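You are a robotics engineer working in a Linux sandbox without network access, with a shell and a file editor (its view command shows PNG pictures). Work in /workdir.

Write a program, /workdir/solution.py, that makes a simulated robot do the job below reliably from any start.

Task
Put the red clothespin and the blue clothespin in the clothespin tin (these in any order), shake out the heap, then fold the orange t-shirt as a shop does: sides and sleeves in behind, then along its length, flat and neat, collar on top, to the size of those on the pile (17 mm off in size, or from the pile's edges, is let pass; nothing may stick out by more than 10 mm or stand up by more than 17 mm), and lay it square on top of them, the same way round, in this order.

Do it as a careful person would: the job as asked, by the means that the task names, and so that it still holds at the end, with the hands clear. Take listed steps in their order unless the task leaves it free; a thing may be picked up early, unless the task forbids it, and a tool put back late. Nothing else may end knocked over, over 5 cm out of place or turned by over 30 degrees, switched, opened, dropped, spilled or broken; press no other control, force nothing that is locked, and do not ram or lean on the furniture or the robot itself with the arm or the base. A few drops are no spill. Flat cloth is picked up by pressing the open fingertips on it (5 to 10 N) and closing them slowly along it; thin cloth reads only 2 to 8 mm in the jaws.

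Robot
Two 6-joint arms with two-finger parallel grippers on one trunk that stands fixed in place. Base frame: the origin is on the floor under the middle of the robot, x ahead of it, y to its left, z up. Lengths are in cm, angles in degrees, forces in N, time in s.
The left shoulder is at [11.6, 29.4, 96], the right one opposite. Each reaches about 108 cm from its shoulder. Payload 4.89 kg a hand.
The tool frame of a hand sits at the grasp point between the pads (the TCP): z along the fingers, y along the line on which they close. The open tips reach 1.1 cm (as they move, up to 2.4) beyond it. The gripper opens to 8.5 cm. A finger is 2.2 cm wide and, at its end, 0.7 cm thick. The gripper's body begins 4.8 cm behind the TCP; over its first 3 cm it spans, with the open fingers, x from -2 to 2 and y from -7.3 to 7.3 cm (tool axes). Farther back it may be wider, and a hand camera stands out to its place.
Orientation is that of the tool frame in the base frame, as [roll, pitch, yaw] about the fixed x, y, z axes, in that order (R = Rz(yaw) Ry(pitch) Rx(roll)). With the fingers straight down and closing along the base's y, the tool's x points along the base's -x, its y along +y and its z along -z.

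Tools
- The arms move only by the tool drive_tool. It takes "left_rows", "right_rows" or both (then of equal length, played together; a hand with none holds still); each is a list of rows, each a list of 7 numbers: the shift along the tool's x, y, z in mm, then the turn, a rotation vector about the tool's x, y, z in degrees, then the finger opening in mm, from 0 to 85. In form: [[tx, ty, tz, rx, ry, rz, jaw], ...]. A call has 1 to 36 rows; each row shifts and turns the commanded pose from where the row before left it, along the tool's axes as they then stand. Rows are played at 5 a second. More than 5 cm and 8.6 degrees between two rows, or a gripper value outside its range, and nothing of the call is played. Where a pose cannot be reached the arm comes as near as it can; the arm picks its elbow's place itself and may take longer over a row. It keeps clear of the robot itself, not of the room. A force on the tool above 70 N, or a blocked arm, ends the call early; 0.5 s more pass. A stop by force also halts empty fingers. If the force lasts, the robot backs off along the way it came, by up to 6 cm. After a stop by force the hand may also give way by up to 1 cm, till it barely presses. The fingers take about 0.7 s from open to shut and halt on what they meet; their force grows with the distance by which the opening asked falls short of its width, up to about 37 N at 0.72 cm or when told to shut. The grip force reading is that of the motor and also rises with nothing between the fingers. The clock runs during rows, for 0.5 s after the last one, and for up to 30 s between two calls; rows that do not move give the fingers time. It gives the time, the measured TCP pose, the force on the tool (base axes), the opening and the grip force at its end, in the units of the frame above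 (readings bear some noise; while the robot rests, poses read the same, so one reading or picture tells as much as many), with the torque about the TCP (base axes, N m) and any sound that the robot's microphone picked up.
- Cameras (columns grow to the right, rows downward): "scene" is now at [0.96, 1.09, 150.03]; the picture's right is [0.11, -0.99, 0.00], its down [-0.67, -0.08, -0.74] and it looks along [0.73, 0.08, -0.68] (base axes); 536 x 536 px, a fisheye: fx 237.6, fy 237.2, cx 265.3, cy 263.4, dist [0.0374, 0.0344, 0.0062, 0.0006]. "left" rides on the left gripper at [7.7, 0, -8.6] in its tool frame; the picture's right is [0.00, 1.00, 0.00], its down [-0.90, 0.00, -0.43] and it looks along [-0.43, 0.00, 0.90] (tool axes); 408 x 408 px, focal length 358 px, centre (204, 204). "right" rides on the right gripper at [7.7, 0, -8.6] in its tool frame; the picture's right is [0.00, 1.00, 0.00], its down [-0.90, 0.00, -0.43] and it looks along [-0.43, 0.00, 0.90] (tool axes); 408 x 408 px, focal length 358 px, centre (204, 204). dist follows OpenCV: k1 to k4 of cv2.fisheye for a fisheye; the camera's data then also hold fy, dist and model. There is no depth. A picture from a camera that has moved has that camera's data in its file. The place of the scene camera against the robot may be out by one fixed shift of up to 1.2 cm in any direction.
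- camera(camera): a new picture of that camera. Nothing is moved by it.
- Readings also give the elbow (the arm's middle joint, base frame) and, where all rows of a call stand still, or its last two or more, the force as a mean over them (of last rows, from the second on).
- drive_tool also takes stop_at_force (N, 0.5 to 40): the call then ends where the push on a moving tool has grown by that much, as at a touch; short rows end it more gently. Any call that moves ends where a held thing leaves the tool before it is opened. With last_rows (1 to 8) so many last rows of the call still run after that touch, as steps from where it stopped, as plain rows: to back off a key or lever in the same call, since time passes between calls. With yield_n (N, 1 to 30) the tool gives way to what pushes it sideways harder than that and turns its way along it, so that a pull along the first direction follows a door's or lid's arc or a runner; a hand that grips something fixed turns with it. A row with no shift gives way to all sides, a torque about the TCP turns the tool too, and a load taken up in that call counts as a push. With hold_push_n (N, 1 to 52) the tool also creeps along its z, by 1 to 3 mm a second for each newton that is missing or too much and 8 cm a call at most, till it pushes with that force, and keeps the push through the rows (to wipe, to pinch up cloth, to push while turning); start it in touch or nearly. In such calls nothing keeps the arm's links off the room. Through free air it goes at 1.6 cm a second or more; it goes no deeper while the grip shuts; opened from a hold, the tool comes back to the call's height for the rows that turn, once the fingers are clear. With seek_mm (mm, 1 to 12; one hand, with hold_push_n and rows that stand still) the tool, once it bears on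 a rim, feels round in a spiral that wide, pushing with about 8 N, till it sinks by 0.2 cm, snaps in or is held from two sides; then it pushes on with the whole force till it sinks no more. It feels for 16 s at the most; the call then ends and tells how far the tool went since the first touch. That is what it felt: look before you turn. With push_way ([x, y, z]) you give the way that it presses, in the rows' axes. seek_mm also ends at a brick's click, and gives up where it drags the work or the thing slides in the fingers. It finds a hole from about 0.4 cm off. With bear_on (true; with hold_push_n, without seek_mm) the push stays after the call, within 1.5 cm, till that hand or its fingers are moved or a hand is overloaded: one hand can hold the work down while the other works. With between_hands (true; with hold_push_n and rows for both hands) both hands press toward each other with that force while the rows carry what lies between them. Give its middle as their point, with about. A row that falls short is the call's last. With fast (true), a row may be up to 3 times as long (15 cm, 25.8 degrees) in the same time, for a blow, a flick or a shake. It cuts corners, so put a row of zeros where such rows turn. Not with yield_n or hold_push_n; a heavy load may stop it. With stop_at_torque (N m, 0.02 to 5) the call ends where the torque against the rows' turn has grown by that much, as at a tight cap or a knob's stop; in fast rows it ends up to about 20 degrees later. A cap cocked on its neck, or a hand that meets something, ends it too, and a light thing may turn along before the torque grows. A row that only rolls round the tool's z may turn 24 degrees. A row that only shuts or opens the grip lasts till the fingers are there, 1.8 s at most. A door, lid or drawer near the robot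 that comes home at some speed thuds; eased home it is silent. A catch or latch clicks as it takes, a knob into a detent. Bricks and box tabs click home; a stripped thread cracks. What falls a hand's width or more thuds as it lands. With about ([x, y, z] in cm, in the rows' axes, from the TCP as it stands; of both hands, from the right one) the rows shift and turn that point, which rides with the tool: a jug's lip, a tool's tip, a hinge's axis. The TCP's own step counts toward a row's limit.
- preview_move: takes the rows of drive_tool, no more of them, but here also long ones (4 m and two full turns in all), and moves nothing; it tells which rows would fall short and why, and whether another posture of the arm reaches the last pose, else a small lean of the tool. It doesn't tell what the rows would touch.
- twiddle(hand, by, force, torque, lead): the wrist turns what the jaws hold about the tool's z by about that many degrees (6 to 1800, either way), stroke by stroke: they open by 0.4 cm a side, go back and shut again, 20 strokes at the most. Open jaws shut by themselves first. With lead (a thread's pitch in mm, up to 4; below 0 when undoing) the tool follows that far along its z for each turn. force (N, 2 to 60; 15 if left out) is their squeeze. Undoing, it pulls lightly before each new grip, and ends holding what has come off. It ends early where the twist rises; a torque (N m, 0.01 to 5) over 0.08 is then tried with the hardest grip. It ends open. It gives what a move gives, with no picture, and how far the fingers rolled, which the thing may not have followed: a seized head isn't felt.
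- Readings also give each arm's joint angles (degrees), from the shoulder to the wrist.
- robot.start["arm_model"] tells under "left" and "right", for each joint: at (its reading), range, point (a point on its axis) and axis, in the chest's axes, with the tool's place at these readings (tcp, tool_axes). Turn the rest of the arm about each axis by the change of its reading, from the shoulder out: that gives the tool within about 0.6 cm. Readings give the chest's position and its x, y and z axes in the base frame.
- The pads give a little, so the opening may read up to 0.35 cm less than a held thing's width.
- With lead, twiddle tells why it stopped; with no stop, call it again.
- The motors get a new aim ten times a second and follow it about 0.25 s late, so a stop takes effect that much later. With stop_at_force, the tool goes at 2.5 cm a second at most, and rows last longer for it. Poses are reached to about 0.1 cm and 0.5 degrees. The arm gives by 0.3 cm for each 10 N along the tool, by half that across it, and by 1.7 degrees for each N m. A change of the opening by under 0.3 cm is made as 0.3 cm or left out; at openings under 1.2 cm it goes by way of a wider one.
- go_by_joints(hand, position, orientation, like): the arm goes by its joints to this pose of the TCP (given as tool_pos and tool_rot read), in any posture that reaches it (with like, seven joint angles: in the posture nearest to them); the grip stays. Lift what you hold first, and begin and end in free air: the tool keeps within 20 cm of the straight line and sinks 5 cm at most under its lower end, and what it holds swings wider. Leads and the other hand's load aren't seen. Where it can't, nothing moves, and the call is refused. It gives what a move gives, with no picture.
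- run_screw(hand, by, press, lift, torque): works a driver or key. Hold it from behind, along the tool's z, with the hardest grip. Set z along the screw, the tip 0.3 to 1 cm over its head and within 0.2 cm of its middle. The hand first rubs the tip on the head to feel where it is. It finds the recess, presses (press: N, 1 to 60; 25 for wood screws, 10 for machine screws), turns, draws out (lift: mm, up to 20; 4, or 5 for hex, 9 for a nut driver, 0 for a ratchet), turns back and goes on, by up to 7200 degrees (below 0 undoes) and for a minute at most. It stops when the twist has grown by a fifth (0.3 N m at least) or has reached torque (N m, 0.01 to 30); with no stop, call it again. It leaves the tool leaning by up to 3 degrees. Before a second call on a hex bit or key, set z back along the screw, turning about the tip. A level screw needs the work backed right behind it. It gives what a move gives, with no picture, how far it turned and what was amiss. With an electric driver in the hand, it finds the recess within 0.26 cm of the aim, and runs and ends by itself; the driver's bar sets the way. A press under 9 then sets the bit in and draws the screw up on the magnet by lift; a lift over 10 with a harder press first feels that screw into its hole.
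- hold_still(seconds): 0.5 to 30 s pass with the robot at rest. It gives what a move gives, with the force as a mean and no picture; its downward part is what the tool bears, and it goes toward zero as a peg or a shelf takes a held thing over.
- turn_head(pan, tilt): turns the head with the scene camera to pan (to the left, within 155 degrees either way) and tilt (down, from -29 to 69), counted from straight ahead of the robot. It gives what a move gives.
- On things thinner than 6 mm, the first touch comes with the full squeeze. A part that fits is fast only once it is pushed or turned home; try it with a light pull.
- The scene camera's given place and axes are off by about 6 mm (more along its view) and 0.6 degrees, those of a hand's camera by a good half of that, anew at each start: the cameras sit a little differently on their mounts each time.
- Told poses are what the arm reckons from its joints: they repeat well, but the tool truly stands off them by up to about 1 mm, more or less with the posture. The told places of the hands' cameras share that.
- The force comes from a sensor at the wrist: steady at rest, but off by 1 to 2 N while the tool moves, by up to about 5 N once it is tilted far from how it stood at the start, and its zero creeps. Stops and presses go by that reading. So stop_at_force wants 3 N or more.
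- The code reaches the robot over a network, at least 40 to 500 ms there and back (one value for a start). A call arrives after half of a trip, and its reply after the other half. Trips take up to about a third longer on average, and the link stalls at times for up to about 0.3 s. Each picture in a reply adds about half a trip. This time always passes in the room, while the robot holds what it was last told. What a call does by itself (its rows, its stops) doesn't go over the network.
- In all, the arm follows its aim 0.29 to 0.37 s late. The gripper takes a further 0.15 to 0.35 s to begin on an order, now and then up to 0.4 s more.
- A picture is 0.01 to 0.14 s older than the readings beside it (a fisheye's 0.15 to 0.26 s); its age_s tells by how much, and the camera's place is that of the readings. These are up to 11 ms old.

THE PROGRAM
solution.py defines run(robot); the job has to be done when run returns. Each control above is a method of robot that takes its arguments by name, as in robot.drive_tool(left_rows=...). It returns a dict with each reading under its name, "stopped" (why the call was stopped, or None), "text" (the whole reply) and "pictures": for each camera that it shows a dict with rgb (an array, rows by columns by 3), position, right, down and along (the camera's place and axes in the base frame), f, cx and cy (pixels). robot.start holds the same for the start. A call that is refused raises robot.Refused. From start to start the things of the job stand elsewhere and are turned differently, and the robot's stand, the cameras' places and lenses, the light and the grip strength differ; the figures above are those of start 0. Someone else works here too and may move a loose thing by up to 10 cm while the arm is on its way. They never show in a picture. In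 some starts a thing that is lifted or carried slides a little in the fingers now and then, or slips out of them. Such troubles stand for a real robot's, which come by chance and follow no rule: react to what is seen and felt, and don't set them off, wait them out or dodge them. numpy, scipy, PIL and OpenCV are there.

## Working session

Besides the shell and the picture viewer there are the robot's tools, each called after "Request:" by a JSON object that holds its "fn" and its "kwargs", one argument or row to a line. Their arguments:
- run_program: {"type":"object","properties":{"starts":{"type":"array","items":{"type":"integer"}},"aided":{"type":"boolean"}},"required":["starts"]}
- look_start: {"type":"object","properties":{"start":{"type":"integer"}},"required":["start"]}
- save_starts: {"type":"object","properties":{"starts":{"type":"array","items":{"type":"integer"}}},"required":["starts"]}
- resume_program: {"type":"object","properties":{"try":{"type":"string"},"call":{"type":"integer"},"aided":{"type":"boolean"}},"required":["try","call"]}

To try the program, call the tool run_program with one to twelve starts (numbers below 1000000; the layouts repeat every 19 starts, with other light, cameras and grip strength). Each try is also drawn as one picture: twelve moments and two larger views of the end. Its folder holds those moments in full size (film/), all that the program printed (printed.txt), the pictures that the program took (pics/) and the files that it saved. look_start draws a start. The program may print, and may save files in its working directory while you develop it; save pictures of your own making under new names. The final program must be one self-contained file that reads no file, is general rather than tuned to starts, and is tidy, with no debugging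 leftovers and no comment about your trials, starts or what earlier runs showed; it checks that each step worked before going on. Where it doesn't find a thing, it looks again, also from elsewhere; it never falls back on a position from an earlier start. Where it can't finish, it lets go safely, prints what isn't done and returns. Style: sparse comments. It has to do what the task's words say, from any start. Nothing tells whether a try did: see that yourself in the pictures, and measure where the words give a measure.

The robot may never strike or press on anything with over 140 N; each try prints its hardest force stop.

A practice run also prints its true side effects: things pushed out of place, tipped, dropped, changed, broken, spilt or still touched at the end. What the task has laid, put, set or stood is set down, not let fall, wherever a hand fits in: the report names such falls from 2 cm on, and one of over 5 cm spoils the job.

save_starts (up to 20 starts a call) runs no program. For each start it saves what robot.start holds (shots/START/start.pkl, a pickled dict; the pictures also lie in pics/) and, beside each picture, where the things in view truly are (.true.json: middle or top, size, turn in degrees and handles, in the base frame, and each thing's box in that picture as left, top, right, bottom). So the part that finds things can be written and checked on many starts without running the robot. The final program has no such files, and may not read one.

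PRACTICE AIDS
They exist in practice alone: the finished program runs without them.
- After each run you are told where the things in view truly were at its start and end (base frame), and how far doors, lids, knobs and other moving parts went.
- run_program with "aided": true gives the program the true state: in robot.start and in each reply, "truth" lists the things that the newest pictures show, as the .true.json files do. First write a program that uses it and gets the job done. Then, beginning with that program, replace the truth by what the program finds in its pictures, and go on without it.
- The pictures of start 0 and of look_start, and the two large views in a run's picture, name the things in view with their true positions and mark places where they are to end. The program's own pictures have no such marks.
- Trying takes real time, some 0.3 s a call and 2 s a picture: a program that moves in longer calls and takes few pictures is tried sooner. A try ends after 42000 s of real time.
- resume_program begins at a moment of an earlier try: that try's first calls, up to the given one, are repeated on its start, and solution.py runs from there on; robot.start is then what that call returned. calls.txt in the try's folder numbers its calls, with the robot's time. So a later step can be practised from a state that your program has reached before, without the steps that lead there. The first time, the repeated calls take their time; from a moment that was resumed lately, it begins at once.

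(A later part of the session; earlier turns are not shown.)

```bash
cd /workdir/dev; cat src/50_fold.py src/60_stack.py src/70_run.py e6.py
```

```text
STRIP_X = 84.0
SIZE_LIMIT = 1.4


def fold_route(hands, poses, shifts, crease, inward, level, bend, arch):
    """Routes that lay what the hands pinch over the crease and then go on out of it, or None.

    The fingers let go at the height `level`; `bend` is the length that the crease takes up.
    """
    wishes = {}
    for hand, (tip, rot) in poses.items():
        start = (tip - heel(rot))[:2] + shifts[hand]
        reach = (crease - start) @ inward - bend / 2
        arc = [way(angle) for angle in (0, 45, 90, 135, 180)]
        shares = [(1 - cos) / 2 for cos, _ in arc]
        heights = [max(1 + share * (level - 1), min(0.8 * reach, arch) * sin) for share, (_, sin) in zip(shares, arc)]
        places = [above(start + heel(rot)[:2] / 2 + 2 * share * reach * inward, z) for share, z in zip(shares, heights)]
        places[0][2] = tip[2] + 1
        places += [places[-1] + np.r_[run * inward, rise] for run, rise in ((3, 0.3), (3.5, 5))]
        leans = [lean_of(rot) + share * (-V.get("fold_lean", 35) * inward - lean_of(rot)) for share in [*shares, 1, 1]]
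        wishes[hand] = [(place, yaw_of(rot), lean) for place, lean in zip(places, leans)]
    return hands.plan_route(poses, wishes)


def plan_fold(hands, grips, route_from):
    """The best poses for the grips from which the hands can go through the fold."""
    for poses in itertools.islice(hands.pinch_plans(grips), 0, 90, 6):
        if route_from(poses):
            return poses
    raise Trouble("the fold is out of reach")


def fold_over(hands, routes, inward):
    if routes is None:
        raise Trouble("the fold is out of reach")
    print("FOLD", {h: [(p.round(1).tolist(), lean_of(r).round().tolist(), round(yaw_of(r))) for p, r in routes[h]] for h in HANDS})  #dbg
    hands.carry({h: routes[h][:-2] for h in HANDS}, step=3)
    hands.look("left"); hands.look("right")  #dbg
    hands.move({h: [(hands.tip(h) + np.r_[run * inward, 0], None, 18) for run in (0.1, 0.2, 0.6)] + routes[h][-2:] for h in HANDS}, step=2.5)


def corner_near(sight, pose, corner, outward):
    """Where the cloth has the pattern's corner, in the pose's axes."""
    edge = local(sight.edge, pose)
    return edge[np.argmin(np.linalg.norm(edge - corner - 5 * unit(outward), axis=1))]


def draw_out(hands, pose, shifts, drag):
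    """Draws the pinched shirt away from the robot, onto the table; gives its new pose, as the head sees it move."""
    before = Sight([hands.look("scene")]).refined(pose)
    poses = {h: hands.pose(h) for h in HANDS}
    wishes = {h: [(tip + np.r_[u * (shifts[h] + drag), 0.8], yaw_of(rot), lean_of(rot)) for u in (0.1, 1)] for h, (tip, rot) in poses.items()}
    routes = hands.plan_route(poses, wishes)
    if routes is None:
        raise Trouble("the fold is out of reach")
    hands.carry(routes, step=3)
    expected = np.r_[drag, 0]
    lag = Sight([hands.look("scene")]).refined(before + expected) - before - expected
    print("DRAWN", (before - pose).round(1), lag.round(1))  #dbg
    return pose + expected + lag * np.all(np.abs(lag) < (4, 3, 7))


def fold_side(hands, sight, pose, side, crease, drag=0.0):
    """Folds one side in, with its sleeve, along the line through two points given in the pose's axes."""
    def line(pose):
        start, end = placed(crease, pose)
        return start, -side * square_to(unit(end - start))

    start, inward = line(pose)
    depth, grips, shifts = V.get("fold_inset", 1.4), {}, {}
    for hand, corner, outward, within in (("left", CUFF, (0.1, 1), (-0.5, -depth - 0.7)), ("right", HEM, (-1, 1), (1.5, -depth))):
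        found = corner_near(sight, pose, on_side(corner, side), on_side(outward, side))
        due = placed(on_side(corner, side), pose)
        short = (due - placed(found, pose)) * (due[0] > TABLE[0] + 0.5)
        grips[hand] = (inset(sight, placed(found + on_side(within, side), pose), depth), heading(inward), -90 * SIDE[hand])
        shifts[hand] = short * np.clip(np.linalg.norm(short) - 0.8, 0, 1)
        print("   corner", hand, found.round(1))  #dbg
    show(hands, sight, pose, grips.values(), "fold %d" % side)  #dbg
    shape = (2.0 + 0.2 * side, 0.8, 10)
    drawn = {h: shifts[h] - drag * inward for h in HANDS}
    poses = plan_fold(hands, grips, lambda poses: fold_route(hands, poses, drawn, start - drag * inward, inward, *shape))
    hands.pinch(poses, V.get("fold_opening", 23), {h: 0.5 * inward for h in HANDS}, still=inward)
    if drag > 1:
        pose = draw_out(hands, pose, shifts, -drag * inward)
        shifts = {h: 0 for h in HANDS}
    fold_over(hands, fold_route(hands, {h: hands.pose(h) for h in HANDS}, shifts, *line(pose), *shape), inward)
    return pose


def fold_sides(hands, sight, pose, width):
    """Folds both sides in; gives the heading of the strip that is left.

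    The strip narrows toward the hem, so that its lower half will lie hidden behind the upper one.
    """
    marks, widths = np.array([0, 40.0]), width - np.array(V.get("narrow", (3.5, 0.5)))
    drag = max(STRIP_X - placed((30, 0), pose)[0], 0)
    pose = fold_side(hands, sight, pose, -1, np.c_[marks, -widths / 2], drag)
    sight = hands.survey((80, 10))
    print("HEAD SAID", pose.round(1))  #dbg
    pose = sight.refined(pose)
    edge = np.polyval(side_line(sight.edge, pose, -1, 4, 37), marks)
    print("FAR EDGE off", (edge + widths / 2).round(1).tolist(), pose.round(1))  #dbg
    if np.any(np.abs(edge + widths / 2) > V.get("limit", (3.5, 2.2))):
        raise Trouble("the first side lies askew")
    fold_side(hands, sight, pose, 1, np.c_[marks, edge + widths])
    return pose[2] + heading((marks[1], edge[1] - edge[0]))


def fold_length(hands, angle, length, width):
    """Lays the hem over onto the shoulders; gives the packet's pose (middle of the fold, heading to the collar) and size."""
    sight = hands.survey((80, 10), 38, 0.5)
    strip, long, wide = squared(sight.edge, angle)
    print("STRIP", strip.round(1), long, wide, [np.round(side_line(sight.edge, strip, s, 4, 37), 3) for s in (1, -1)])  #dbg
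    if abs(wide - width) > V.get("limit", SIZE_LIMIT + 0.8):
        raise Trouble("the sides are not folded to size")
    strip[:2] = placed((long - COLLAR[0], 0), strip)
    inward, opening, edge = way(strip[2]), V.get("hem_opening", 28), local(sight.edge, strip)
    grips, shifts = {}, {}
    for hand, side in zip(HANDS, (-1, 1)):
        across = side_line(sight.edge, strip, side, 2, 14)[1] - side * V.get("hem_within", 1.7)
        hem = np.median(edge[(np.abs(edge[:, 1] - across) < 1) & (edge[:, 0] < 20), 0])
        grips[hand] = (placed((hem + opening / 20 - V.get("outside", 0.5), across), strip), strip[2], 90 * side - 90, 2.0)
        shifts[hand] = -max(hem - 0.6, 0) * inward
        print("   hem", hand, round(hem, 1), round(across, 1))  #dbg
    show(hands, sight, strip, grips.values(), "length")  #dbg

    def route_from(poses):
        return fold_route(hands, poses, shifts, placed((COLLAR[0] - length, 0), strip), inward, 3.0, 1.6, 15)

    V["peek"] = True  #dbg
    hands.pinch(plan_fold(hands, grips, route_from), opening, {h: 0.8 * inward for h in HANDS}, still=inward)
    V["peek"] = False  #dbg
    fold_over(hands, route_from({h: hands.pose(h) for h in HANDS}), inward)
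    sight = hands.survey((80, 20), 34, 0.9)
    packet, long, wide = squared(sight.edge, strip[2])
    show(hands, sight, None, (), "packet %.1f x %.1f" % (long, wide))  #dbg
    if max(abs(long - length), abs(wide - width)) > V.get("limit", SIZE_LIMIT + 0.8):
        raise Trouble("the t-shirt is not folded to size")
    sides = [side_line(sight.edge, packet, side, 0.1 * long, 0.8 * long)[1] for side in (1, -1)]
    print("PACKET", packet.round(1), np.round(sides, 1))  #dbg
    return np.r_[placed((0, np.mean(sides)), packet), packet[2]], long, sides[0] - sides[1]


BOARD = np.array([28.0, 24.0])
EDGE_LIMIT = 1.55
LAYING_Y = -17.0
TAKE_OPENING = 36.0
TAKE_LEAN = 22.0
BITE = 1.8
IN_VIEW = np.array([-9.0, 0.0, 24.0])


def look_down(hands, xy):
    """A picture from the right hand's camera over a place on the pile, as steep as the arm allows."""
    for lean in range(-24, 25, 6):
        rot = fingers_down(0, lean)
        tip = above(xy + (2, 0), PILE_HEIGHT) - rot @ IN_VIEW
        if hands.arms["right"].reaches(tip + [1, 0, 1], rot):
            break
    hands.travel({"right": (tip, rot, 85), "left": hands.rest("left")})
    return hands.look("right")


def see_pile(hands, middle=None):
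    """The pose (middle, heading to the collar), length and width of the pile's top shirt, from right above it."""
    for _ in range(4):
        if middle is None:
            pose, length, _ = search(hands, find_pile, "pile", ["right"])
            middle = placed((length / 2, 0), pose)
        found, aimed, middle = find_pile(look_down(hands, middle)), middle, None
        if found is not None:
            pose, length, width = found
            middle = placed((length / 2, 0), pose)
            if np.linalg.norm(middle - aimed) < 3 and 14 < width < length < 30:
                print("PILE", middle.round(2), round(pose[2], 1), round(length, 1), round(width, 1), hands.truth.get("folded blue t-shirt"))  #dbg
                return np.r_[middle, pose[2]], length, width
    raise Trouble("the pile is not where it seemed")


def push_board(hands, board, goal):
    """Slides the pile's board to a pose, with two fingertips at the edge that faces away from it."""
    shift = local(goal[:2], board)
    ahead = np.sign(shift) * (np.abs(shift) == np.abs(shift).max())
    contact = np.clip(-shift * abs(ahead @ BOARD) / 2 / (ahead @ shift), -7, 7) * (ahead == 0) - ahead * (BOARD / 2 + 1.1)
    twist = np.clip(wrap(goal[2] - board[2]), -ahead @ shift, ahead @ shift)
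    start, end = placed(contact - 1.6 * ahead, board), placed(contact, np.r_[goal[:2], board[2] + twist])
    yaw = wrap(board[2] + heading(ahead))
    yaw = yaw if abs(yaw) < MAX_YAW - 15 else wrap(yaw + 180)
    lean = max((lean_of(hands.leaning("right", above(xy), yaw)[1]) @ way(yaw) for xy in (start, end)), key=abs)
    rots = [fingers_down(yaw + turned, lean) for turned in (0, twist)]
    level = heel(rots[0])[2] - 0.35
    hands.travel({"right": (above(start, 10), rots[0], 60), "left": hands.rest("left")})
    hands.go("right", above(start, level), step=0.5, stop_at_force=6)
    if hands.tip("right")[2] < TABLE_Z + level + 0.45:
        hands.go("right", above(placed(contact, board), level), step=1)
        hands.go("right", above(end, level), rots[1], step=1.5)
    back = hands.tip("right")[:2] - 2 * unit(end - start)
    hands.move({"right": [(above(back, 1),), (above(back, 12),)]})


def carried(hold, middle, facing, pitch, droop=0.0):
    """Poses of both hands, moved as one with the fold that they hold.

    The tips pitch toward where the packet's face looks. With droop the fold's ends sink, which keeps the sides shut.
    """
    poses = {}
    for hand, (tip, rot) in hold.items():
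        lean = Rotation.from_rotvec([-SIDE[hand] * droop * V.get("roll", 12), -pitch, 0], degrees=True).as_matrix()
        poses[hand] = (middle + turn(UP, facing) @ turn([0, -1, 0], pitch) @ tip, turn(UP, facing) @ lean @ turn(UP, SIDE[hand] * droop * V.get("curl", 10)) @ rot)
    return poses


def laying_route(poses, packet, long, pile, pitch):
    """Waypoints from the hold on the packet's fold to over the pile, and on until it lies there."""
    fold = np.mean([local(tip[:2], packet)[0] for tip, _ in poses.values()])
    facing, start = packet[2] - 180, placed((long / 2, np.clip(packet[0] - 81.5, 0, 3)), packet)
    back = turn(UP, -facing)
    hold = {h: (back @ (tip - above(placed((fold, 0), packet), 0.8)), back @ rot) for h, (tip, rot) in poses.items()}
    end, over = placed((BITE - long / 2, 0), pile), placed((long / 2 - 2.5 + V.get("beyond", 3.0), 0), pile)
    low, high = PILE_HEIGHT + 1.8, PILE_HEIGHT + long - BITE - 1.8
    steps = [carried(hold, above(placed((fold + 1, 0), packet), 4), facing, 0), carried(hold, above(start, long - 4), facing + 4, TAKE_LEAN, 1)]
    for share in (0.35, 0.7, 1):
        middle = above(start + share * (over - start), high + 3.5 - 1.5 * share)
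        steps.append(carried(hold, middle, facing + share * (pile[2] - facing), TAKE_LEAN + np.sqrt(share) * pitch, 1))
    for ahead, up in ((1, 1), (0.7, 0.8), (0.3, 0.45), (0.05, 0.15), (0, 0)):
        middle = above(end + ahead * (over - end), low + up * (high - low))
        steps.append(carried(hold, middle, pile[2], TAKE_LEAN + pitch + 8 * (1 - up), min(V.get("droop", 0.2) + 1.5 * up, 1)))
    return {h: [step[h] for step in steps] for h in HANDS}


def plan_take(hands, packet, long, wide, pile):
    """Poses from which the outer fingers slide along the table into the packet's fold, and a pitch to carry it at."""
    half = wide / 2 - V.get("within", 3.6)
    for skew, apart, left in itertools.product((0, 6, 12), range(26, 47, 4), range(6, -19, -3)):
        poses = {}
        for hand, splay in zip(HANDS, (left, apart - left)):
            rot = turn(UP, packet[2] - 180) @ turn([0, 1, 0], TAKE_LEAN - SIDE[hand] * skew) @ fingers_down(-90 * SIDE[hand], splay)
            level = heel(rot)[2] / 2 + abs(rot[2, 1]) * (TAKE_OPENING / 20 + 0.7) - 0.1
            poses[hand] = (above(placed((TAKE_OPENING / 20 - 0.8, -SIDE[hand] * half), packet), level) + heel(rot) / 2, rot)
        if hands.clear({h: [(tip + (0.3, 0, -0.5),), hands.lifted(h, tip, rot)] for h, (tip, rot) in poses.items()}, poses, 2.8):
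            for pitch in (52, 44, 58):
                if hands.clear(laying_route(poses, packet, long, pile, pitch), poses, 2.3):
                    print("TAKE", skew, apart, left, pitch, half)  #dbg
                    return poses, pitch
            if V.get("why"): print("route", skew, apart, left)  #dbg
    raise Trouble("the folded t-shirt is out of reach")


def lay_on_pile(hands, packet, long, wide, pile):
    """Lets the packet hang from its fold, and draws it onto the pile collar first, so that it turns face up."""
    poses, pitch = plan_take(hands, packet, long, wide, pile)
    inward = way(packet[2])
    V["peek"] = True  #dbg
    hands.pinch(poses, TAKE_OPENING, {h: 0.3 * inward for h in HANDS}, still=inward, thickness=11)
    V["peek"] = False  #dbg
    routes = laying_route({h: hands.pose(h) for h in HANDS}, packet, long, pile, pitch)
    print("LAY", {h: [(p.round(1).tolist(), lean_of(r).round().tolist(), round(yaw_of(r))) for p, r in routes[h]] for h in HANDS})  #dbg
    hands.carry({h: routes[h][:5] for h in HANDS}, step=4)
    hands.look("scene"); hands.look("left"); hands.look("right")  #dbg
    hands.carry({h: routes[h][5:] for h in HANDS}, step=2.5)
    hands.look("scene"); hands.look("left"); hands.look("right")  #dbg
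    away = [(0, 0.1), (0, 0.3), (0, 0.5), (4.5, 0.8), (7, 5)]
    hands.move({h: [(hands.tip(h) + np.r_[-run * way(pile[2]), rise], None, 10 * hands.width(h) + 14) for run, rise in away] for h in HANDS}, step=2)


def see_stack(hands, middle):
    """The pose (middle, heading to the collar), length and width of the t-shirt on the pile."""
    sight = Sight([look_down(hands, middle[:2] + (0, aside)) for aside in (4, -4)], PILE_HEIGHT + 1.0)
    laid, long, wide = squared(sight.edge, middle[2])
    show(hands, sight, None, (), "stack %.1f x %.1f" % (long, wide))  #dbg
    return np.r_[placed((long / 2, 0), laid), laid[2]], long, wide


def corners(pose, length, width):
    return placed([(u * length / 2, v * width / 2) for u in (-1, 1) for v in (1, -1)], pose)


def slide_pile(hands, pile, goal, leeway, find):
    """Pushes the pile on its board until `find` sees it at the goal; gives its pose there."""
    for _ in range(5):
        if np.abs(pile - goal)[:2].max() < leeway:
            return pile
        push_board(hands, pile, goal)
        pile = find(goal)
    raise Trouble("the pile's board does not slide into place")


def draw_near(hands, pile):
    """Slides the pile to where both hands reach over it; gives its pose there."""
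    angle = min(pile[2], 14)
    goal = np.array([np.clip(pile[0] - (LAYING_Y - pile[1]) * np.tan(np.radians(pile[2] + angle) / 2), 76, 82.5), LAYING_Y, angle])
    return slide_pile(hands, pile, goal, 2.5, lambda near: see_pile(hands, near[:2])[0])


def clear_pile(hands, pile):
    """Takes the t-shirt off the pile's board, if it lies there, and lays it on the table."""
    for _ in range(4):
        sight = hands.survey(pile[:2], level=PILE_HEIGHT)
        if not np.all(np.abs(local(sight.points, pile)) < BOARD / 2, axis=1).any():
            return
        poses = hands.plan_pinch({"left": (inset(sight, placed((4, 2), pile), 3), pile[2] + 90)})
        if poses is None:
            break
        tip, rot = poses["left"]
        hands.travel({"left": (tip + 12 * UP, rot, 40), "right": hands.rest("right")})
        hands.go("left", tip, step=0.4, stop_at_force=4)
        hands.close_on_cloth(["left"], 40, lifts=(1.5, 4.5))
        if hands.holds("left"):
            lay_in_line(hands, "left")
    raise Trouble("the t-shirt does not come off the pile")


def stack(hands, packet, home, size):
    """Lays the folded t-shirt on the pile and slides the pile back to where it stood.

    A shirt that does not lie right is taken off again while there is time to fold it anew.
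    """
    pile = home = see_pile(hands, home[:2])[0]
    try:
        pile = draw_near(hands, home)
        lay_on_pile(hands, *packet, pile)
        V.get("after", lambda *_: 0)(hands, pile, size)  #dbg
        laid, *found = see_stack(hands, pile)
        misses = local(corners(laid, *found), pile) - corners(np.zeros(3), *size)
        print("STACK", np.round(found, 1), misses.round(1).tolist(), hands.truth.get("orange t-shirt"))  #dbg
        square = np.abs(misses).max() < EDGE_LIMIT and np.abs(found - size).max() < SIZE_LIMIT
        if not square and time_left(hands):
            raise Trouble("the t-shirt does not lie square on the pile")
    except Trouble:
        lay_down(hands)
        clear_pile(hands, pile)
        slide_pile(hands, see_pile(hands, pile[:2])[0], home, 1.2, lambda near: see_pile(hands, near[:2])[0])
        raise

    def beneath(near):
        shirt = see_stack(hands, near)[0]
        return np.r_[placed(local(pile[:2], laid), shirt), shirt[2] + pile[2] - laid[2]]

    slide_pile(hands, pile, home, 1.2, beneath)
    if not square:
        raise Trouble("the t-shirt does not lie square on the pile")


PATIENCE = 800.0


def time_left(hands):
    if time.time() - T0 > V.get("retry_wall", 1e9): return False  #dbg
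    return hands.now["t"] < PATIENCE


def fold_and_stack(hands):
    """Shakes the t-shirt out, folds it and lays it on the pile; begins anew where a step goes wrong."""
    home, length, width = see_pile(hands)
    for attempts_left in range(7, -1, -1):
        try:
            angle = fold_sides(hands, *shake_out(hands), width)
            packet = fold_length(hands, angle, length + 0.3, width)
            return stack(hands, packet, home, np.array([length, width]) + 0.45)
        except (Trouble, hands.robot.Refused) as trouble:
            if not attempts_left or not time_left(hands):
                raise
            print("Beginning the t-shirt anew:", trouble)
            lay_down(hands)


def run(robot):
    hands = Hands(robot)
    undone = ["putting the clothespins in the tin", "folding the t-shirt onto the pile"]
    try:
        calibrate(hands)
        for step in (stow_pins, fold_and_stack):
            step(hands)
            undone.pop(0)
    except (Trouble, robot.Refused) as trouble:
        print(f"Not done: {' and '.join(undone)} ({trouble})")
    with contextlib.suppress(Trouble, robot.Refused):
        lay_down(hands)
        hands.travel({h: (*hands.rest(h), 85) for h in HANDS})


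SHUTS = [dict(shut=(1, 1, 1), lifted=0), dict(shut=(9, 4, 4), lifted=0), dict(how=dict(fast=True)), dict(shut=(2, 2, 2)), dict(shut=(0.3, 0.3, 0.3)), dict(shut=(7, 3.5, 3.5, 0, 0))]
VARIANTS = [
    dict(), dict(outside=0.1, fold_inset=0.8), dict(within=3.0, tilt=8),
    dict(outside=-0.5, curl=0, roll=6), dict(fold_inset=0.8, droop=0.7), dict(hem_opening=34, fold_lean=50),
    dict(within=4.2, tilt=8), dict(outside=0.1, narrow=(2, 0.5)), dict(fold_inset=0.8, beyond=1.0),
    dict(hem_within=2.6), dict(fold_lean=50, curl=0, roll=6), dict(hem_opening=34, droop=0.7)]


def report(h, pile, length, width, tag):
    laid, long, wide = see_stack(h, pile)
    print("MISSES", tag, round(long, 1), round(wide, 1), local(laid[:2], pile).round(1), round(laid[2] - pile[2], 1), (local(corners(laid, long, wide), pile) - corners(np.zeros(3), length, width)).round(1).tolist())
    return round(long, 1), round(wide, 1), local(laid[:2], pile).round(1).tolist(), round(laid[2] - pile[2], 1)


def side_push(h, pile, width):
    for u in (-5.5, 5.0):
        def at(v, z):
            return {k: above(placed((u, SIDE[k] * v), pile), z) for k in HANDS}
        inner = at(width / 2 + 0.3, PILE_HEIGHT + 0.25)
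        poses = h.plan_pinch({k: (inner[k][:2], pile[2], -90 * SIDE[k], 3.0) for k in HANDS})
        if poses is None:
            print("no push", u); continue
        up = {k: heel(poses[k][1]) * (0, 0, 1) for k in HANDS}
        h.travel({k: (at(width / 2 + 4.5, 12)[k], poses[k][1], 50) for k in HANDS})
        h.move({k: [(at(width / 2 + 4.5, PILE_HEIGHT + 0.25)[k] + up[k],)] for k in HANDS}, step=2.5)
        h.move({k: [(inner[k] + up[k],), (), (at(width / 2 + 4.5, PILE_HEIGHT + 0.6)[k] + up[k],), (at(width / 2 + 5, 11)[k],)] for k in HANDS}, step=1.8)


def pat(h, pile):
    for u, v in ((2, 0), (-5, 0)):
        tip, rot = h.plan_pinch({"right": (placed((u, v), pile), pile[2] + 90)})["right"]
        h.travel({"right": (tip + 12 * UP, rot, 45), "left": h.rest("left")})
        h.move({"right": [(tip + (PILE_HEIGHT + z) * UP,) for z in (4, 2, 1.2, 0.9)]})
        h.move({"right": [(tip + 12 * UP,)]})


def after(h, pile, size):
    length, width = size - 0.45
    RESULT.append(report(h, pile, length, width, "laid"))
    print("TRUTH", h.truth.get("orange t-shirt"))
    if time.time() - T0 < 8600:
        side_push(h, pile, width)
        RESULT.append(report(h, pile, length, width, "pushed"))
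        print("TRUTH", h.truth.get("orange t-shirt"))
    if time.time() - T0 < 8800:
        pat(h, pile)


RESULT = []
whole_job = run


def experiment(robot, k):
    V.update(dict(limit=4.0, leeway=0.3, wall=7000, retry_wall=5500, rounds=12, after=after, shuts=[SHUTS[k % 6], SHUTS[(k + 1 + k // 6) % 6]])); V.update(VARIANTS[k % 12]); print(V)
    if hasattr(robot, "skip_pins") and isinstance(robot.skip_pins, bool):
        V.pop("shuts")
    whole_job(robot)
    return RESULT
```

```bash
cd /workdir; ls runs/009_start10 | head -30; for k in 10 11 18 12 13 15 16; do echo == $k; grep -E "TIN|stopped|Not done" runs/009_start$k/log.txt | head -14 | cut -c1-200; done; cat dev/sheet2.py; cat dev/devmain.py
```

```text
calls.txt
film
film.png
log.txt
pics
printed.txt
shot_000_left.pkl
shot_001_right.pkl
shot_002_left.pkl
shot_003_right.pkl
shot_004_left.pkl
shot_005_right.pkl
shot_006_left.pkl
shot_007_right.pkl
shot_008_left.pkl
shot_009_left.pkl
shot_010_left.pkl
shot_011_left.pkl
shot_012_left.pkl
shot_013_left.pkl
shot_014_left.pkl
shot_015_left.pkl
shot_016_left.pkl
shot_017_left.pkl
shot_018_left.pkl
shot_019_left.pkl
shot_020_left.pkl
shot_021_left.pkl
shot_022_left.pkl
shot_023_left.pkl
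== 10
TIN [87.08 45.67] {}
TIN [87.08 45.67] {}
TIN [87.08 45.67] {}
TIN [87.08 45.67] {}
TIN [87.08 45.67] {'blue': array([88.37931638, 45.26083387])}
TIN [87.07 45.67] {'red': array([85.61944037, 45.75083705])}
TIN [87.08 45.67] {'red': array([85.66631769, 45.65014414])}
TIN [87.08 45.67] {'red': array([85.6420503 , 45.65063806])}
TIN [87.08 45.67] {'red': array([85.64125638, 45.70050973])}
Not done: putting the clothespins in the tin and folding the t-shirt onto the pile (the blue clothespin is not in the tin)
== 11
TIN [89.58 39.53] {}
TIN [89.58 39.53] {'blue': array([90.89908049, 39.36209059])}
  stopped: stopped in row 14 (left hand): the force on the tool changed by as much as was asked; the commanded pose now lies on the row's line, as far along as the tool got
TIN [89.58 39.52] {'red': array([88.39610107, 39.4000166 ])}
TIN [89.58 39.52] {'red': array([88.39831354, 39.50001903])}
TIN [89.58 39.52] {'red': array([88.40989044, 39.4999641 ])}
TIN [89.58 39.52] {'red': array([88.39757465, 39.45002686])}
TIN [89.58 39.52] {'red': array([88.41270686, 39.50043383])}
TIN [89.58 39.52] {'red': array([88.38040928, 39.44979392])}
TIN [89.58 39.52] {'red': array([88.41930451, 39.49965362])}
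Not done: putting the clothespins in the tin and folding the t-shirt onto the pile (the blue clothespin is not in the tin)
== 18
TIN [83.85 43.68] {}
TIN [83.73 43.68] {}
  stopped: stopped in row 6 (left hand): the force on the tool changed by as much as was asked; the commanded pose now lies on the row's line, as far along as the tool got
TIN [83.85 43.8 ] {}
Not done: putting the clothespins in the tin and folding the t-shirt onto the pile (the blue clothespin is not in view)
== 12
TIN [88.68 45.15] {}
TIN [88.68 45.15] {}
TIN [88.68 45.27] {}
TIN [88.67 45.27] {}
TIN [88.67 45.27] {}
  stopped: stopped in row 11 (left hand): the force on the tool changed by as much as was asked; the commanded pose now lies on the row's line, as far along as the tool got
TIN [88.68 45.27] {'blue': array([90.07639582, 44.99966257])}
  stopped: stopped in row 14 (left hand): the force on the tool changed by as much as was asked; the commanded pose now lies on the row's line, as far along as the tool got
TIN [88.68 45.27] {'blue': array([90.29119445, 45.15161762]), 'red': array([87.48229416, 45.30012339])}
  stopped: stopped in row 10 (left hand): the force on the tool changed by as much as was asked; the commanded pose now lies on the row's line, as far along as the tool got
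  stopped: stopped in row 11 (left hand): the force on the tool changed by as much as was asked; the commanded pose now lies on the row's line, as far along as the tool got
  stopped: stopped in row 10 (right hand): the held thing left the tool; the commanded pose is now the measured one
  stopped: stopped in row 7 (left hand): the force on the tool changed by as much as was asked; the commanded pose now lies on the row's line, as far along as the tool got
  stopped: stopped in row 7 (left hand): the force on the tool changed by as much as was asked; the commanded pose now lies on the row's line, as far along as the tool got
== 13
TIN [89.35 44.2 ] {}
TIN [89.35 44.2 ] {'blue': array([90.74246621, 43.95068802])}
  stopped: stopped in row 2 (left hand): the held thing left the tool; the commanded pose is now the measured one
TIN [89.35 44.2 ] {'blue': array([90.741744  , 44.00066112])}
  stopped: stopped in row 14 (left hand): the force on the tool changed by as much as was asked; the commanded pose now lies on the row's line, as far along as the tool got
TIN [89.35 44.2 ] {'blue': array([90.94965029, 43.85061979]), 'red': array([88.19215493, 44.09984497])}
  stopped: stopped in row 9 (left hand): the force on the tool changed by as much as was asked; the commanded pose now lies on the row's line, as far along as the tool got
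  stopped: stopped in row 14 (left hand): the force on the tool changed by as much as was asked; the commanded pose now lies on the row's line, as far along as the tool got
  stopped: stopped in row 9 (left hand): the force on the tool changed by as much as was asked; the commanded pose now lies on the row's line, as far along as the tool got
  stopped: stopped in row 7 (left hand): the force on the tool changed by as much as was asked; the commanded pose now lies on the row's line, as far along as the tool got
  stopped: stopped in row 8 (right hand): the force on the tool changed by as much as was asked; the commanded pose now lies on the row's line, as far along as the tool got
  stopped: stopped in row 9 (right hand): the force on the tool changed by as much as was asked; the commanded pose now lies on the row's line, as far along as the tool got
  stopped: stopped in row 8 (right hand): the force on the tool changed by as much as was asked; the commanded pose now lies on the row's line, as far along as the tool got
Not done: folding the t-shirt onto the pile (the t-shirt did not come to lie open)
== 15
TIN [90.92 40.35] {}
  stopped: stopped in row 5 (left hand): the held thing left the tool; the commanded pose is now the measured one
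TIN [90.92 40.35] {}
TIN [90.92 40.35] {'blue': array([92.23219661, 40.40017384])}
  stopped: stopped in row 13 (left hand): the force on the tool changed by as much as was asked; the commanded pose now lies on the row's line, as far along as the tool got
TIN [90.92 40.35] {'blue': array([92.51070457, 40.34959521]), 'red': array([89.74240956, 40.70691817])}
  stopped: stopped in row 9 (left hand): the force on the tool changed by as much as was asked; the commanded pose now lies on the row's line, as far along as the tool got
  stopped: stopped in row 14 (right hand): the force on the tool changed by as much as was asked; the commanded pose now lies on the row's line, as far along as the tool got
  stopped: stopped in row 16 (left hand): the force on the tool changed by as much as was asked; the commanded pose now lies on the row's line, as far along as the tool got
  stopped: stopped in row 13 (left hand): the force on the tool changed by as much as was asked; the commanded pose now lies on the row's line, as far along as the tool got
  stopped: stopped in row 16 (left hand): the force on the tool changed by as much as was asked; the commanded pose now lies on the row's line, as far along as the tool got
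  stopped: stopped in row 9 (left hand): the force on the tool changed by as much as was asked; the commanded pose now lies on the row's line, as far along as the tool got
  stopped: stopped in row 7 (right hand): the force on the tool changed by as much as was asked; the commanded pose now lies on the row's line, as far along as the tool got
  stopped: stopped in row 6 (left hand): the force on the tool changed by as much as was asked; the commanded pose now lies on the row's line, as far along as the tool got
== 16
TIN [85.08 43.55] {}
TIN [85.08 43.55] {'blue': array([86.28137735, 43.51135869])}
  stopped: stopped in row 13 (left hand): the force on the tool changed by as much as was asked; the commanded pose now lies on the row's line, as far along as the tool got
TIN [85.08 43.55] {'blue': array([86.63960762, 43.40315491]), 'red': array([83.88466316, 43.85003588])}
  stopped: stopped in row 12 (right hand): the force on the tool changed by as much as was asked; the commanded pose now lies on the row's line, as far along as the tool got
  stopped: stopped in row 6 (right hand): the force on the tool changed by as much as was asked; the commanded pose now lies on the row's line, as far along as the tool got
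  stopped: stopped in row 8 (right hand): the force on the tool changed by as much as was asked; the commanded pose now lies on the row's line, as far along as the tool got
  stopped: stopped in row 8 (right hand): the held thing left the tool; the commanded pose is now the measured one
  stopped: stopped in row 7 (right hand): the force on the tool changed by as much as was asked; the commanded pose now lies on the row's line, as far along as the tool got
  stopped: stopped in row 7 (right hand): the force on the tool changed by as much as was asked; the commanded pose now lies on the row's line, as far along as the tool got
  stopped: stopped in row 9 (right hand): the force on the tool changed by as much as was asked; the commanded pose now lies on the row's line, as far along as the tool got
  stopped: stopped in row 6 (left hand): the force on the tool changed by as much as was asked; the commanded pose now lies on the row's line, as far along as the tool got
  stopped: stopped in row 11 (left hand): the force on the tool changed by as much as was asked; the commanded pose now lies on the row's line, as far along as the tool got
Not done: folding the t-shirt onto the pile (the t-shirt did not come to lie open)
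import sys,glob,cv2,numpy as np
# sheet2.py cols scale files...
cols,scale=int(sys.argv[1]),float(sys.argv[2]); ims=[]
for f in sys.argv[3:]:
    im=cv2.imread(f)
    if im is None: continue
    im=cv2.resize(im,None,fx=scale,fy=scale,interpolation=cv2.INTER_AREA); cv2.putText(im,f.split('start')[-1].replace('top_','')[:-4],(3,13),0,0.45,(0,255,255),1); ims.append(im)
H=max(i.shape[0] for i in ims);W=max(i.shape[1] for i in ims); ims=[np.pad(i,((0,H-i.shape[0]),(0,W-i.shape[1]),(0,0))) for i in ims]; ims+=[ims[0]*0]*(-len(ims)%cols)
cv2.imwrite('/tmp/o.png',np.vstack([np.hstack(ims[i:i+cols]) for i in range(0,len(ims),cols)]))

import sys, traceback
STARTS=[[51.56, 47.58, 108.7], [48.02, 35.55, 104.77], [46.96, 37.92, 108.81], [49.77, 42.37, 105.94], [44.55, 42.95, 105.82], [50.48, 53.3, 101.81], [60.03, 42.79, 105.07], [62.37, 47.93, 101.67], [62.48, 46.49, 103.58], [46.52, 39.58, 101.62], [54.48, 51.62, 110.63], [52.68, 53.24, 102.97], [57.72, 45.57, 107.72], [50.66, 42.48, 109.15], [60.19, 44.39, 104.46], [60.28, 47.09, 107.26], [51.66, 47.24, 103.86], [49.25, 50.39, 108.47], [44.63, 44.69, 105.59]]
def run(robot):
    real=sys.stdout; sys.stdout=open('log.txt','w',buffering=1)
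    k=int(np.argmin(np.linalg.norm(np.array(STARTS)-robot.start['left_tool_pos'],axis=1)))
    try:
        experiment(robot,k)
    except BaseException as e:
        traceback.print_exc(file=sys.stdout); print('EXC',repr(e)[:150],file=real)
    finally:
        sys.stdout.flush(); sys.stdout=real
```

```bash
cd /workdir; sed -n 20,60p runs/009_start10/log.txt | cut -c1-190; echo; echo ==18; sed -n 20,80p runs/009_start18/log.txt | cut -c1-190; ls runs/009_start10/pics | head -80 | tr '\n' ' '
```

```text
[20.7|52]   drive5  left [67.98, 38.1, 100.09] [-179.7, 0.0, -179.9] F [0.0, -0.3, -0.4] w 8.51 0.0
  shot 8 left ([[85.1, -6.2, 74.2], [92.9, -1.3, 74.2], [94.8, 2.3, 74.1], [78.4, -5.8, 74.1]], [85.0, 10.6, 74.2], 0.2, 81.3)
[24.0|59]   drive11  left [87.13, 45.83, 90.89] [180.0, -0.1, 89.9] F [-0.5, -0.2, -0.5] w 8.51 0.0
  shot 9 left ([[85.1, -6.2, 74.2], [92.9, -1.3, 74.2], [94.8, 2.3, 74.1], [78.4, -5.8, 74.1]], [85.0, 10.6, 74.2], 0.2, 81.3)
TIN [87.08 45.67] {}
[27.3|66]   drive11  left [67.99, 37.87, 100.08] [179.7, -0.1, -179.6] F [0.3, -0.4, -0.6] w 8.51 0.1
  shot 10 left ([[85.1, -6.2, 74.2], [92.9, -1.3, 74.2], [94.8, 2.3, 74.1], [78.4, -5.8, 74.1]], [85.0, 10.6, 74.2], 0.2, 81.3)
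[30.5|73]   drive11  left [74.72, 38.33, 83.02] [-180.0, 0.4, 95.0] F [-0.1, -0.4, 0.1] w 3.16 0.1
  shot 11 left ([[85.1, -6.2, 74.2], [92.9, -1.3, 74.2], [94.8, 2.3, 74.1], [78.4, -5.8, 74.1]], [85.0, 10.6, 74.2], 0.2, 81.3)
[31.7|76]   drive1  left [74.74, 38.22, 79.55] [-179.7, -0.1, 94.6] F [0.2, -0.7, -0.8] w 3.16 0.1
[34.6|80]   drive11 {'stop_at_force': 8} left [74.75, 38.23, 74.3] [-179.8, -0.1, 94.6] F [0.2, -0.7, 0.2] w 3.16 0.1
[36.3|84]   jaws [0, 0]  left [74.74, 38.23, 74.29] [-179.8, 0.0, 94.6] F [0.3, -0.9, 0.2] w 1.57 42.7
[37.6|87]   drive2  left [74.7, 38.21, 81.5] [-179.8, 0.0, 94.6] F [-0.1, -0.8, -0.8] w 1.57 42.9
[39.1|91]   drive4  left [88.36, 45.65, 87.12] [179.9, 0.1, 90.1] F [0.3, -0.3, 0.1] w 1.57 42.8
[40.1|93]   drive1  left [88.36, 45.68, 86.96] [179.8, -0.1, 90.1] F [-0.3, -0.3, -1.1] w 1.57 42.8
  shot 12 left ([[85.1, -6.2, 74.2], [92.9, -1.3, 74.2], [94.8, 2.3, 74.1], [78.4, -5.8, 74.1]], [85.0, 10.6, 74.2], 0.2, 81.3)
[41.4|98]   drive2  left [88.21, 45.67, 80.03] [179.8, -0.1, 90.1] F [0.7, 0.0, 0.0] w 1.57 42.8
[44.9|110]   drive14 {'stop_at_force': 4} left [88.46, 45.68, 74.83] [179.8, -0.1, 90.1] F [0.1, -0.7, 0.1] w 1.57 42.9
[46.2|112]   jaws [25.700000000000003]  left [88.45, 45.67, 74.83] [179.8, -0.1, 90.1] F [0.5, -0.8, -0.2] w 2.6 0.1
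[47.8|116]   drive4  left [88.43, 45.67, 83.97] [179.8, -0.1, 90.1] F [0.4, -0.6, -0.5] w 2.6 0.1
[50.8|121]   drive11  left [67.99, 38.07, 100.01] [179.9, -0.1, -180.0] F [0.2, -0.3, -0.1] w 8.51 0.0
  shot 13 left ([[85.1, -6.2, 74.2], [92.9, -1.3, 74.2], [94.8, 2.3, 74.1], [78.4, -5.8, 74.1]], [85.0, 10.6, 74.2], 0.2, 81.3)
[54.0|127]   drive11  left [87.21, 45.61, 90.99] [-179.8, 0.0, 89.7] F [-0.3, -0.9, -0.4] w 8.51 0.0
  shot 14 left ([[85.1, -6.2, 74.2], [92.9, -1.3, 74.2], [94.8, 2.3, 74.1], [78.4, -5.8, 74.1]], [85.0, 10.6, 74.2], 0.2, 81.3)
TIN [87.08 45.67] {}
[57.3|135]   drive11  left [67.91, 37.93, 99.94] [-180.0, 0.2, -179.7] F [0.3, -0.3, -0.6] w 8.51 0.1
  shot 15 left ([[85.1, -6.2, 74.2], [92.9, -1.3, 74.2], [94.8, 2.3, 74.1], [78.4, -5.8, 74.1]], [85.0, 10.6, 74.2], 0.2, 81.3)
[60.5|142]   drive11  left [88.74, 46.01, 83.01] [-179.8, 0.2, 93.9] F [0.1, 0.0, -0.4] w 3.16 0.1
  shot 16 left ([[85.1, -6.2, 74.2], [92.9, -1.3, 74.2], [94.8, 2.3, 74.1], [78.4, -5.8, 74.1]], [85.0, 10.6, 74.2], 0.2, 81.3)
[63.7|149]   drive11  left [67.92, 37.96, 99.86] [179.8, 0.2, -179.7] F [0.6, -0.2, -0.6] w 8.51 0.1
  shot 17 left ([[85.1, -6.2, 74.2], [92.9, -1.3, 74.2], [94.8, 2.3, 74.1], [78.4, -5.8, 74.1]], [85.0, 10.6, 74.2], 0.2, 81.3)
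[66.8|155]   drive11  left [87.17, 45.58, 91.07] [179.9, -0.1, 89.6] F [-0.3, -0.5, -0.2] w 8.51 0.1
  shot 18 left ([[85.1, -6.2, 74.2], [92.9, -1.3, 74.2], [94.8, 2.3, 74.1], [78.4, -5.8, 74.1]], [85.0, 10.6, 74.2], 0.2, 81.3)
TIN [87.08 45.67] {}
[70.2|163]   drive11  left [68.03, 38.04, 100.03] [180.0, -0.2, -179.6] F [0.0, -0.3, -0.6] w 8.51 0.0
  shot 19 left ([[85.1, -6.2, 74.2], [92.9, -1.3, 74.2], [94.8, 2.3, 74.1], [78.4, -5.8, 74.1]], [85.0, 10.6, 74.2], 0.2, 81.3)
[73.3|170]   drive11  left [88.76, 46.03, 83.0] [180.0, 0.0, 92.6] F [-0.1, -0.4, -0.1] w 3.19 0.0
  shot 20 left ([[85.1, -6.2, 74.2], [92.9, -1.3, 74.2], [94.8, 2.3, 74.1], [78.4, -5.8, 74.1]], [85.0, 10.6, 74.2], 0.2, 81.3)
[76.5|177]   drive11  left [67.91, 38.03, 100.0] [179.8, 0.2, -179.8] F [0.3, -0.2, -0.3] w 8.48 0.0
  shot 21 left ([[85.1, -6.2, 74.2], [92.9, -1.3, 74.2], [94.8, 2.3, 74.1], [78.4, -5.8, 74.1]], [85.0, 10.6, 74.2], 0.2, 81.3)
[79.7|183]   drive11  left [87.23, 45.76, 90.98] [-179.6, 0.2, 89.6] F [-0.1, -1.2, 0.0] w 8.48 0.1

==18
[24.9|54]   drive5  left [68.0, 38.02, 100.12] [-179.8, 0.1, 179.9] F [0.4, 0.1, -0.4] w 8.53 0.0
  shot 8 left ([[78.5, 4.5, 74.2], [80.4, -4.5, 74.2], [83.1, -7.5, 74.1], [81.1, 10.6, 74.1]], [94.2, -1.2, 74.2], 0.2, 81.3)
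[28.9|62]   drive11  left [83.92, 43.81, 90.9] [-179.9, -0.2, 89.9] F [-0.1, -0.4, -0.4] w 8.53 0.0
  shot 9 left ([[78.5, 4.5, 74.2], [80.4, -4.5, 74.2], [83.1, -7.5, 74.1], [81.1, 10.6, 74.1]], [94.2, -1.2, 74.2], 0.2, 81.3)
TIN [83.85 43.68] {}
[33.1|70]   drive11  left [67.9, 37.94, 100.09] [179.8, 0.1, -179.9] F [0.0, 0.1, 0.7] w 8.53 0.0
  shot 10 left ([[78.5, 4.5, 74.2], [80.4, -4.5, 74.2], [83.1, -7.5, 74.1], [81.1, 10.6, 74.1]], [94.2, -1.2, 74.2], 0.2, 81.3)
[36.6|78]   drive10  left [72.29, 38.54, 82.98] [-180.0, 0.0, 100.6] F [0.0, -0.1, 0.5] w 3.21 0.0
  shot 11 left ([[78.5, 4.5, 74.2], [80.4, -4.5, 74.2], [83.1, -7.5, 74.1], [81.1, 10.6, 74.1]], [94.2, -1.2, 74.2], 0.2, 81.3)
[38.4|81]   drive1  left [72.28, 38.57, 79.5] [-179.9, 0.0, 99.8] F [-0.2, -0.2, 0.1] w 3.21 0.0
[41.6|88]   drive11 {'stop_at_force': 8} left [72.27, 38.56, 74.26] [-179.8, 0.0, 99.8] F [0.1, 0.2, 0.4] w 3.21 0.1
[43.6|92]   jaws [0, 0]  left [72.28, 38.56, 74.28] [-179.8, 0.0, 99.8] F [0.1, 0.1, 0.7] w 1.55 27.6
[45.0|97]   drive2  left [72.26, 38.59, 81.47] [-179.8, 0.0, 99.8] F [0.2, 0.0, -0.4] w 1.55 28.3
[46.7|101]   drive4  left [85.08, 43.75, 87.13] [179.7, 0.0, 90.0] F [0.1, 0.1, -0.3] w 1.55 28.6
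[47.9|104]   drive1  left [85.08, 43.61, 86.91] [179.7, 0.0, 90.1] F [-0.3, 0.4, 0.0] w 1.55 27.5
  shot 12 left ([[78.5, 4.5, 74.2], [80.4, -4.5, 74.2], [83.1, -7.5, 74.1], [81.1, 10.6, 74.1]], [94.2, -1.2, 74.2], 0.2, 81.3)
[49.8|109]   drive2  left [84.97, 43.84, 80.04] [179.9, 0.0, 90.1] F [0.1, 0.3, 0.2] w 1.55 28.3
[53.6|119]   drive14 {'stop_at_force': 4} left [85.02, 43.85, 74.88] [179.9, 0.0, 90.1] F [-0.2, 0.2, 0.1] w 1.55 27.4
[55.2|123]   jaws [25.5]  left [85.02, 43.85, 74.88] [179.9, 0.0, 90.1] F [0.0, 0.2, 0.1] w 2.52 0.1
[57.0|127]   drive4  left [84.96, 43.87, 83.93] [179.9, 0.0, 90.1] F [0.3, 0.1, 0.0] w 2.52 0.1
[60.1|132]   drive11  left [67.97, 38.01, 100.0] [-179.9, 0.0, -179.8] F [-0.1, 0.2, -0.2] w 8.53 0.1
  shot 13 left ([[78.5, 4.5, 74.2], [80.4, -4.5, 74.2], [83.1, -7.5, 74.1], [81.1, 10.6, 74.1]], [94.2, -1.2, 74.2], 0.2, 81.3)
[63.9|140]   drive11  left [83.92, 43.9, 91.07] [179.9, 0.2, 89.6] F [-0.6, 0.2, 0.4] w 8.53 0.0
  shot 14 left ([[78.5, 4.5, 74.2], [80.4, -4.5, 74.2], [83.1, -7.5, 74.1], [81.1, 10.6, 74.1]], [94.2, -1.2, 74.2], 0.2, 81.3)
TIN [83.73 43.68] {}
[67.8|148]   drive11  left [68.02, 37.83, 99.89] [180.0, -0.2, -179.9] F [0.2, 0.4, -0.1] w 8.53 0.0
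  shot 15 left ([[78.5, 4.5, 74.2], [80.4, -4.5, 74.2], [83.1, -7.5, 74.1], [81.1, 10.6, 74.1]], [94.2, -1.2, 74.2], 0.2, 81.3)
[71.5|157]   drive11  left [85.31, 44.09, 83.12] [-179.9, -0.3, 91.4] F [-0.1, 0.0, 0.5] w 3.23 0.0
  shot 16 left ([[78.5, 4.5, 74.2], [80.4, -4.5, 74.2], [83.1, -7.5, 74.1], [81.1, 10.6, 74.1]], [94.2, -1.2, 74.2], 0.2, 81.3)
[73.3|161]   drive1  left [84.99, 42.9, 79.44] [179.8, 0.2, 90.5] F [-0.2, 0.0, 0.5] w 3.23 0.1
[76.5|168]   drive11 {'stop_at_force': 8} left [85.05, 42.93, 74.7] [179.4, 0.2, 90.5] F [-0.7, 0.1, 5.9] w 3.23 0.4
[78.2|173]   jaws [0, 0]  left [84.97, 42.9, 74.47] [179.8, 0.3, 90.5] F [-0.5, -0.1, 1.7] w 1.48 27.9
[79.6|176]   drive2  left [84.94, 42.88, 81.43] [179.8, 0.3, 90.5] F [-0.1, 0.4, -0.5] w 1.48 28.3
[81.0|180]   drive2  left [85.03, 43.65, 86.96] [179.9, -0.3, 90.0] F [-0.1, 0.0, -0.3] w 1.48 27.6
[82.2|185]   drive1  left [85.03, 43.64, 87.01] [179.9, -0.3, 90.0] F [-0.1, -0.1, -0.4] w 1.48 27.6
  shot 17 left ([[78.5, 4.5, 74.2], [80.4, -4.5, 74.2], [83.1, -7.5, 74.1], [81.1, 10.6, 74.1]], [94.2, -1.2, 74.2], 0.2, 81.3)
[84.1|190]   drive2  left [85.07, 43.81, 80.05] [179.8, -0.3, 90.0] F [0.2, 0.1, 0.3] w 1.48 27.8
[86.0|195]   drive14 {'stop_at_force': 4} left [85.01, 43.83, 78.87] [179.9, -0.2, 90.0] F [0.1, 0.0, 0.1] w 1.48 27.2
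  stopped: stopped in row 6 (left hand): the force on the tool changed by as much as was asked; the commanded pose now lies on the row's line, as far along as the tool got
[87.4|199]   jaws [24.8]  left [85.01, 43.83, 78.89] [179.9, -0.3, 90.0] F [0.3, 0.1, 0.1] w 2.44 0.0
[89.0|201]   drive3  left [85.04, 43.85, 84.02] [179.8, -0.3, 90.0] F [-0.2, 0.0, -0.4] w 2.44 0.1
[92.3|207]   drive11  left [68.04, 37.98, 100.06] [-180.0, -0.2, -179.6] F [0.2, 0.2, -0.2] w 8.53 0.0
  shot 18 left ([[78.5, 4.5, 74.2], [80.4, -4.5, 74.2], [83.1, -7.5, 74.1], [81.1, 10.6, 74.1]], [94.2, -1.2, 74.2], 0.2, 81.3)
[96.0|214]   drive11  left [84.04, 43.86, 91.05] [-180.0, 0.0, 89.6] F [-0.1, -0.1, 0.3] w 8.53 0.0
  shot 19 left ([[78.5, 4.5, 74.2], [80.4, -4.5, 74.2], [83.1, -7.5, 74.1], [81.1, 10.6, 74.1]], [94.2, -1.2, 74.2], 0.2, 81.3)
TIN [83.85 43.8 ] {}
[100.0|222]   drive11  left [67.9, 37.98, 99.96] [179.9, 0.1, -180.0] F [0.2, 0.4, -0.4] w 8.53 0.1
  shot 20 left ([[78.5, 4.5, 74.2], [80.4, -4.5, 74.2], [83.1, -7.5, 74.1], [81.1, 10.6, 74.1]], [94.2, -1.2, 74.2], 0.2, 81.3)
[102.2|228]   drive3  left [80.0, 41.95, 101.96] [-180.0, -0.1, 179.8] F [-0.1, 0.1, 0.4] w 8.53 0.1
  shot 21 left ([[78.5, 4.5, 74.2], [80.4, -4.5, 74.2], [83.1, -7.5, 74.1], [81.1, 10.6, 74.1]], [94.2, -1.2, 74.2], 0.2, 81.3)
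[105.0|233]   drive6  left [66.13, 21.98, 99.99] [179.9, 0.1, -179.6] F [0.1, 0.4, 0.0] w 8.53 0.1
  shot 22 left ([[78.5, 4.5, 74.2], [80.4, -4.5, 74.2], [83.1, -7.5, 74.1], [81.1, 10.6, 74.1]], [94.2, -1.2, 74.2], 0.2, 81.3)
[107.9|239]   drive7  left [62.04, 50.09, 97.92] [-179.4, 0.1, 179.8] F [0.0, -0.1, 0.1] w 8.53 0.1
  shot 23 left ([[78.5, 4.5, 74.2], [80.4, -4.5, 74.2], [83.1, -7.5, 74.1], [81.1, 10.6, 74.1]], [94.2, -1.2, 74.2], 0.2, 81.3)
[112.1|247]   drive9  left [82.04, 19.93, 103.73] [179.8, -0.2, 179.9] F [0.0, 0.0, 0.3] w 8.53 0.1
  shot 24 left ([[78.5, 4.5, 74.2], [80.4, -4.5, 74.2], [83.1, -7.5, 74.1], [81.1, 10.6, 74.1]], [94.2, -1.2, 74.2], 0.2, 81.3)
[115.4|255]   drive8  right [67.96, -38.05, 99.99] [179.9, 0.1, 179.8] F [0.0, 1.7, 1.1] w 8.53 0.1
  shot 25 right ([[78.5, 4.5, 74.2], [80.4, -4.5, 74.2], [83.1, -7.5, 74.1], [81.1, 10.6, 74.1]], [94.2, -1.2, 74.2], 0.2, 81.3)
[117.5|260]   drive3  right [80.1, -41.87, 102.04] [-179.9, -0.4, -179.6] F [0.4, 1.0, 0.6] w 8.53 0.0
  shot 26 right ([[78.5, 4.5, 74.2], [80.4, -4.5, 74.2], [83.1, -7.5, 74.1], [81.1, 10.6, 74.1]], [94.2, -1.2, 74.2], 0.2, 81.3)
[120.3|266]   drive6  right [66.06, -21.97, 99.9] [-179.9, 0.3, 179.8] F [0.0, -0.3, 0.9] w 8.53 0.0
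000_left.json 000_left.png 000_right.json 000_right.png 000_scene.json 000_scene.png 002_left.json 002_left.png 003_right.json 003_right.png 006_left.json 006_left.png 007_right.json 007_right.png 009_left.json 009_left.png 010_right.json 010_right.png 013_left.json 013_left.png 014_right.json 014_right.png 017_left.json 017_left.png 019_left.json 019_left.png 022_left.json 022_left.png 024_left.json 024_left.png 033_left.json 033_left.png 040_left.json 040_left.png 043_left.json 043_left.png 045_left.json 045_left.png 048_left.json 048_left.png 050_left.json 050_left.png 053_left.json 053_left.png 055_left.json 055_left.png 058_left.json 058_left.png 060_left.json 060_left.png 063_left.json 063_left.png 065_left.json 065_left.png 068_left.json 068_left.png 070_left.json 070_left.png 073_left.json 073_left.png 075_left.json 075_left.png 078_left.json 078_left.png 086_left.json 086_left.png 093_left.json 093_left.png 096_left.json 096_left.png 098_left.json 098_left.png 101_left.json 101_left.png 103_left.json 103_left.png 105_left.json 105_left.png 108_left.json 108_left.png 
```

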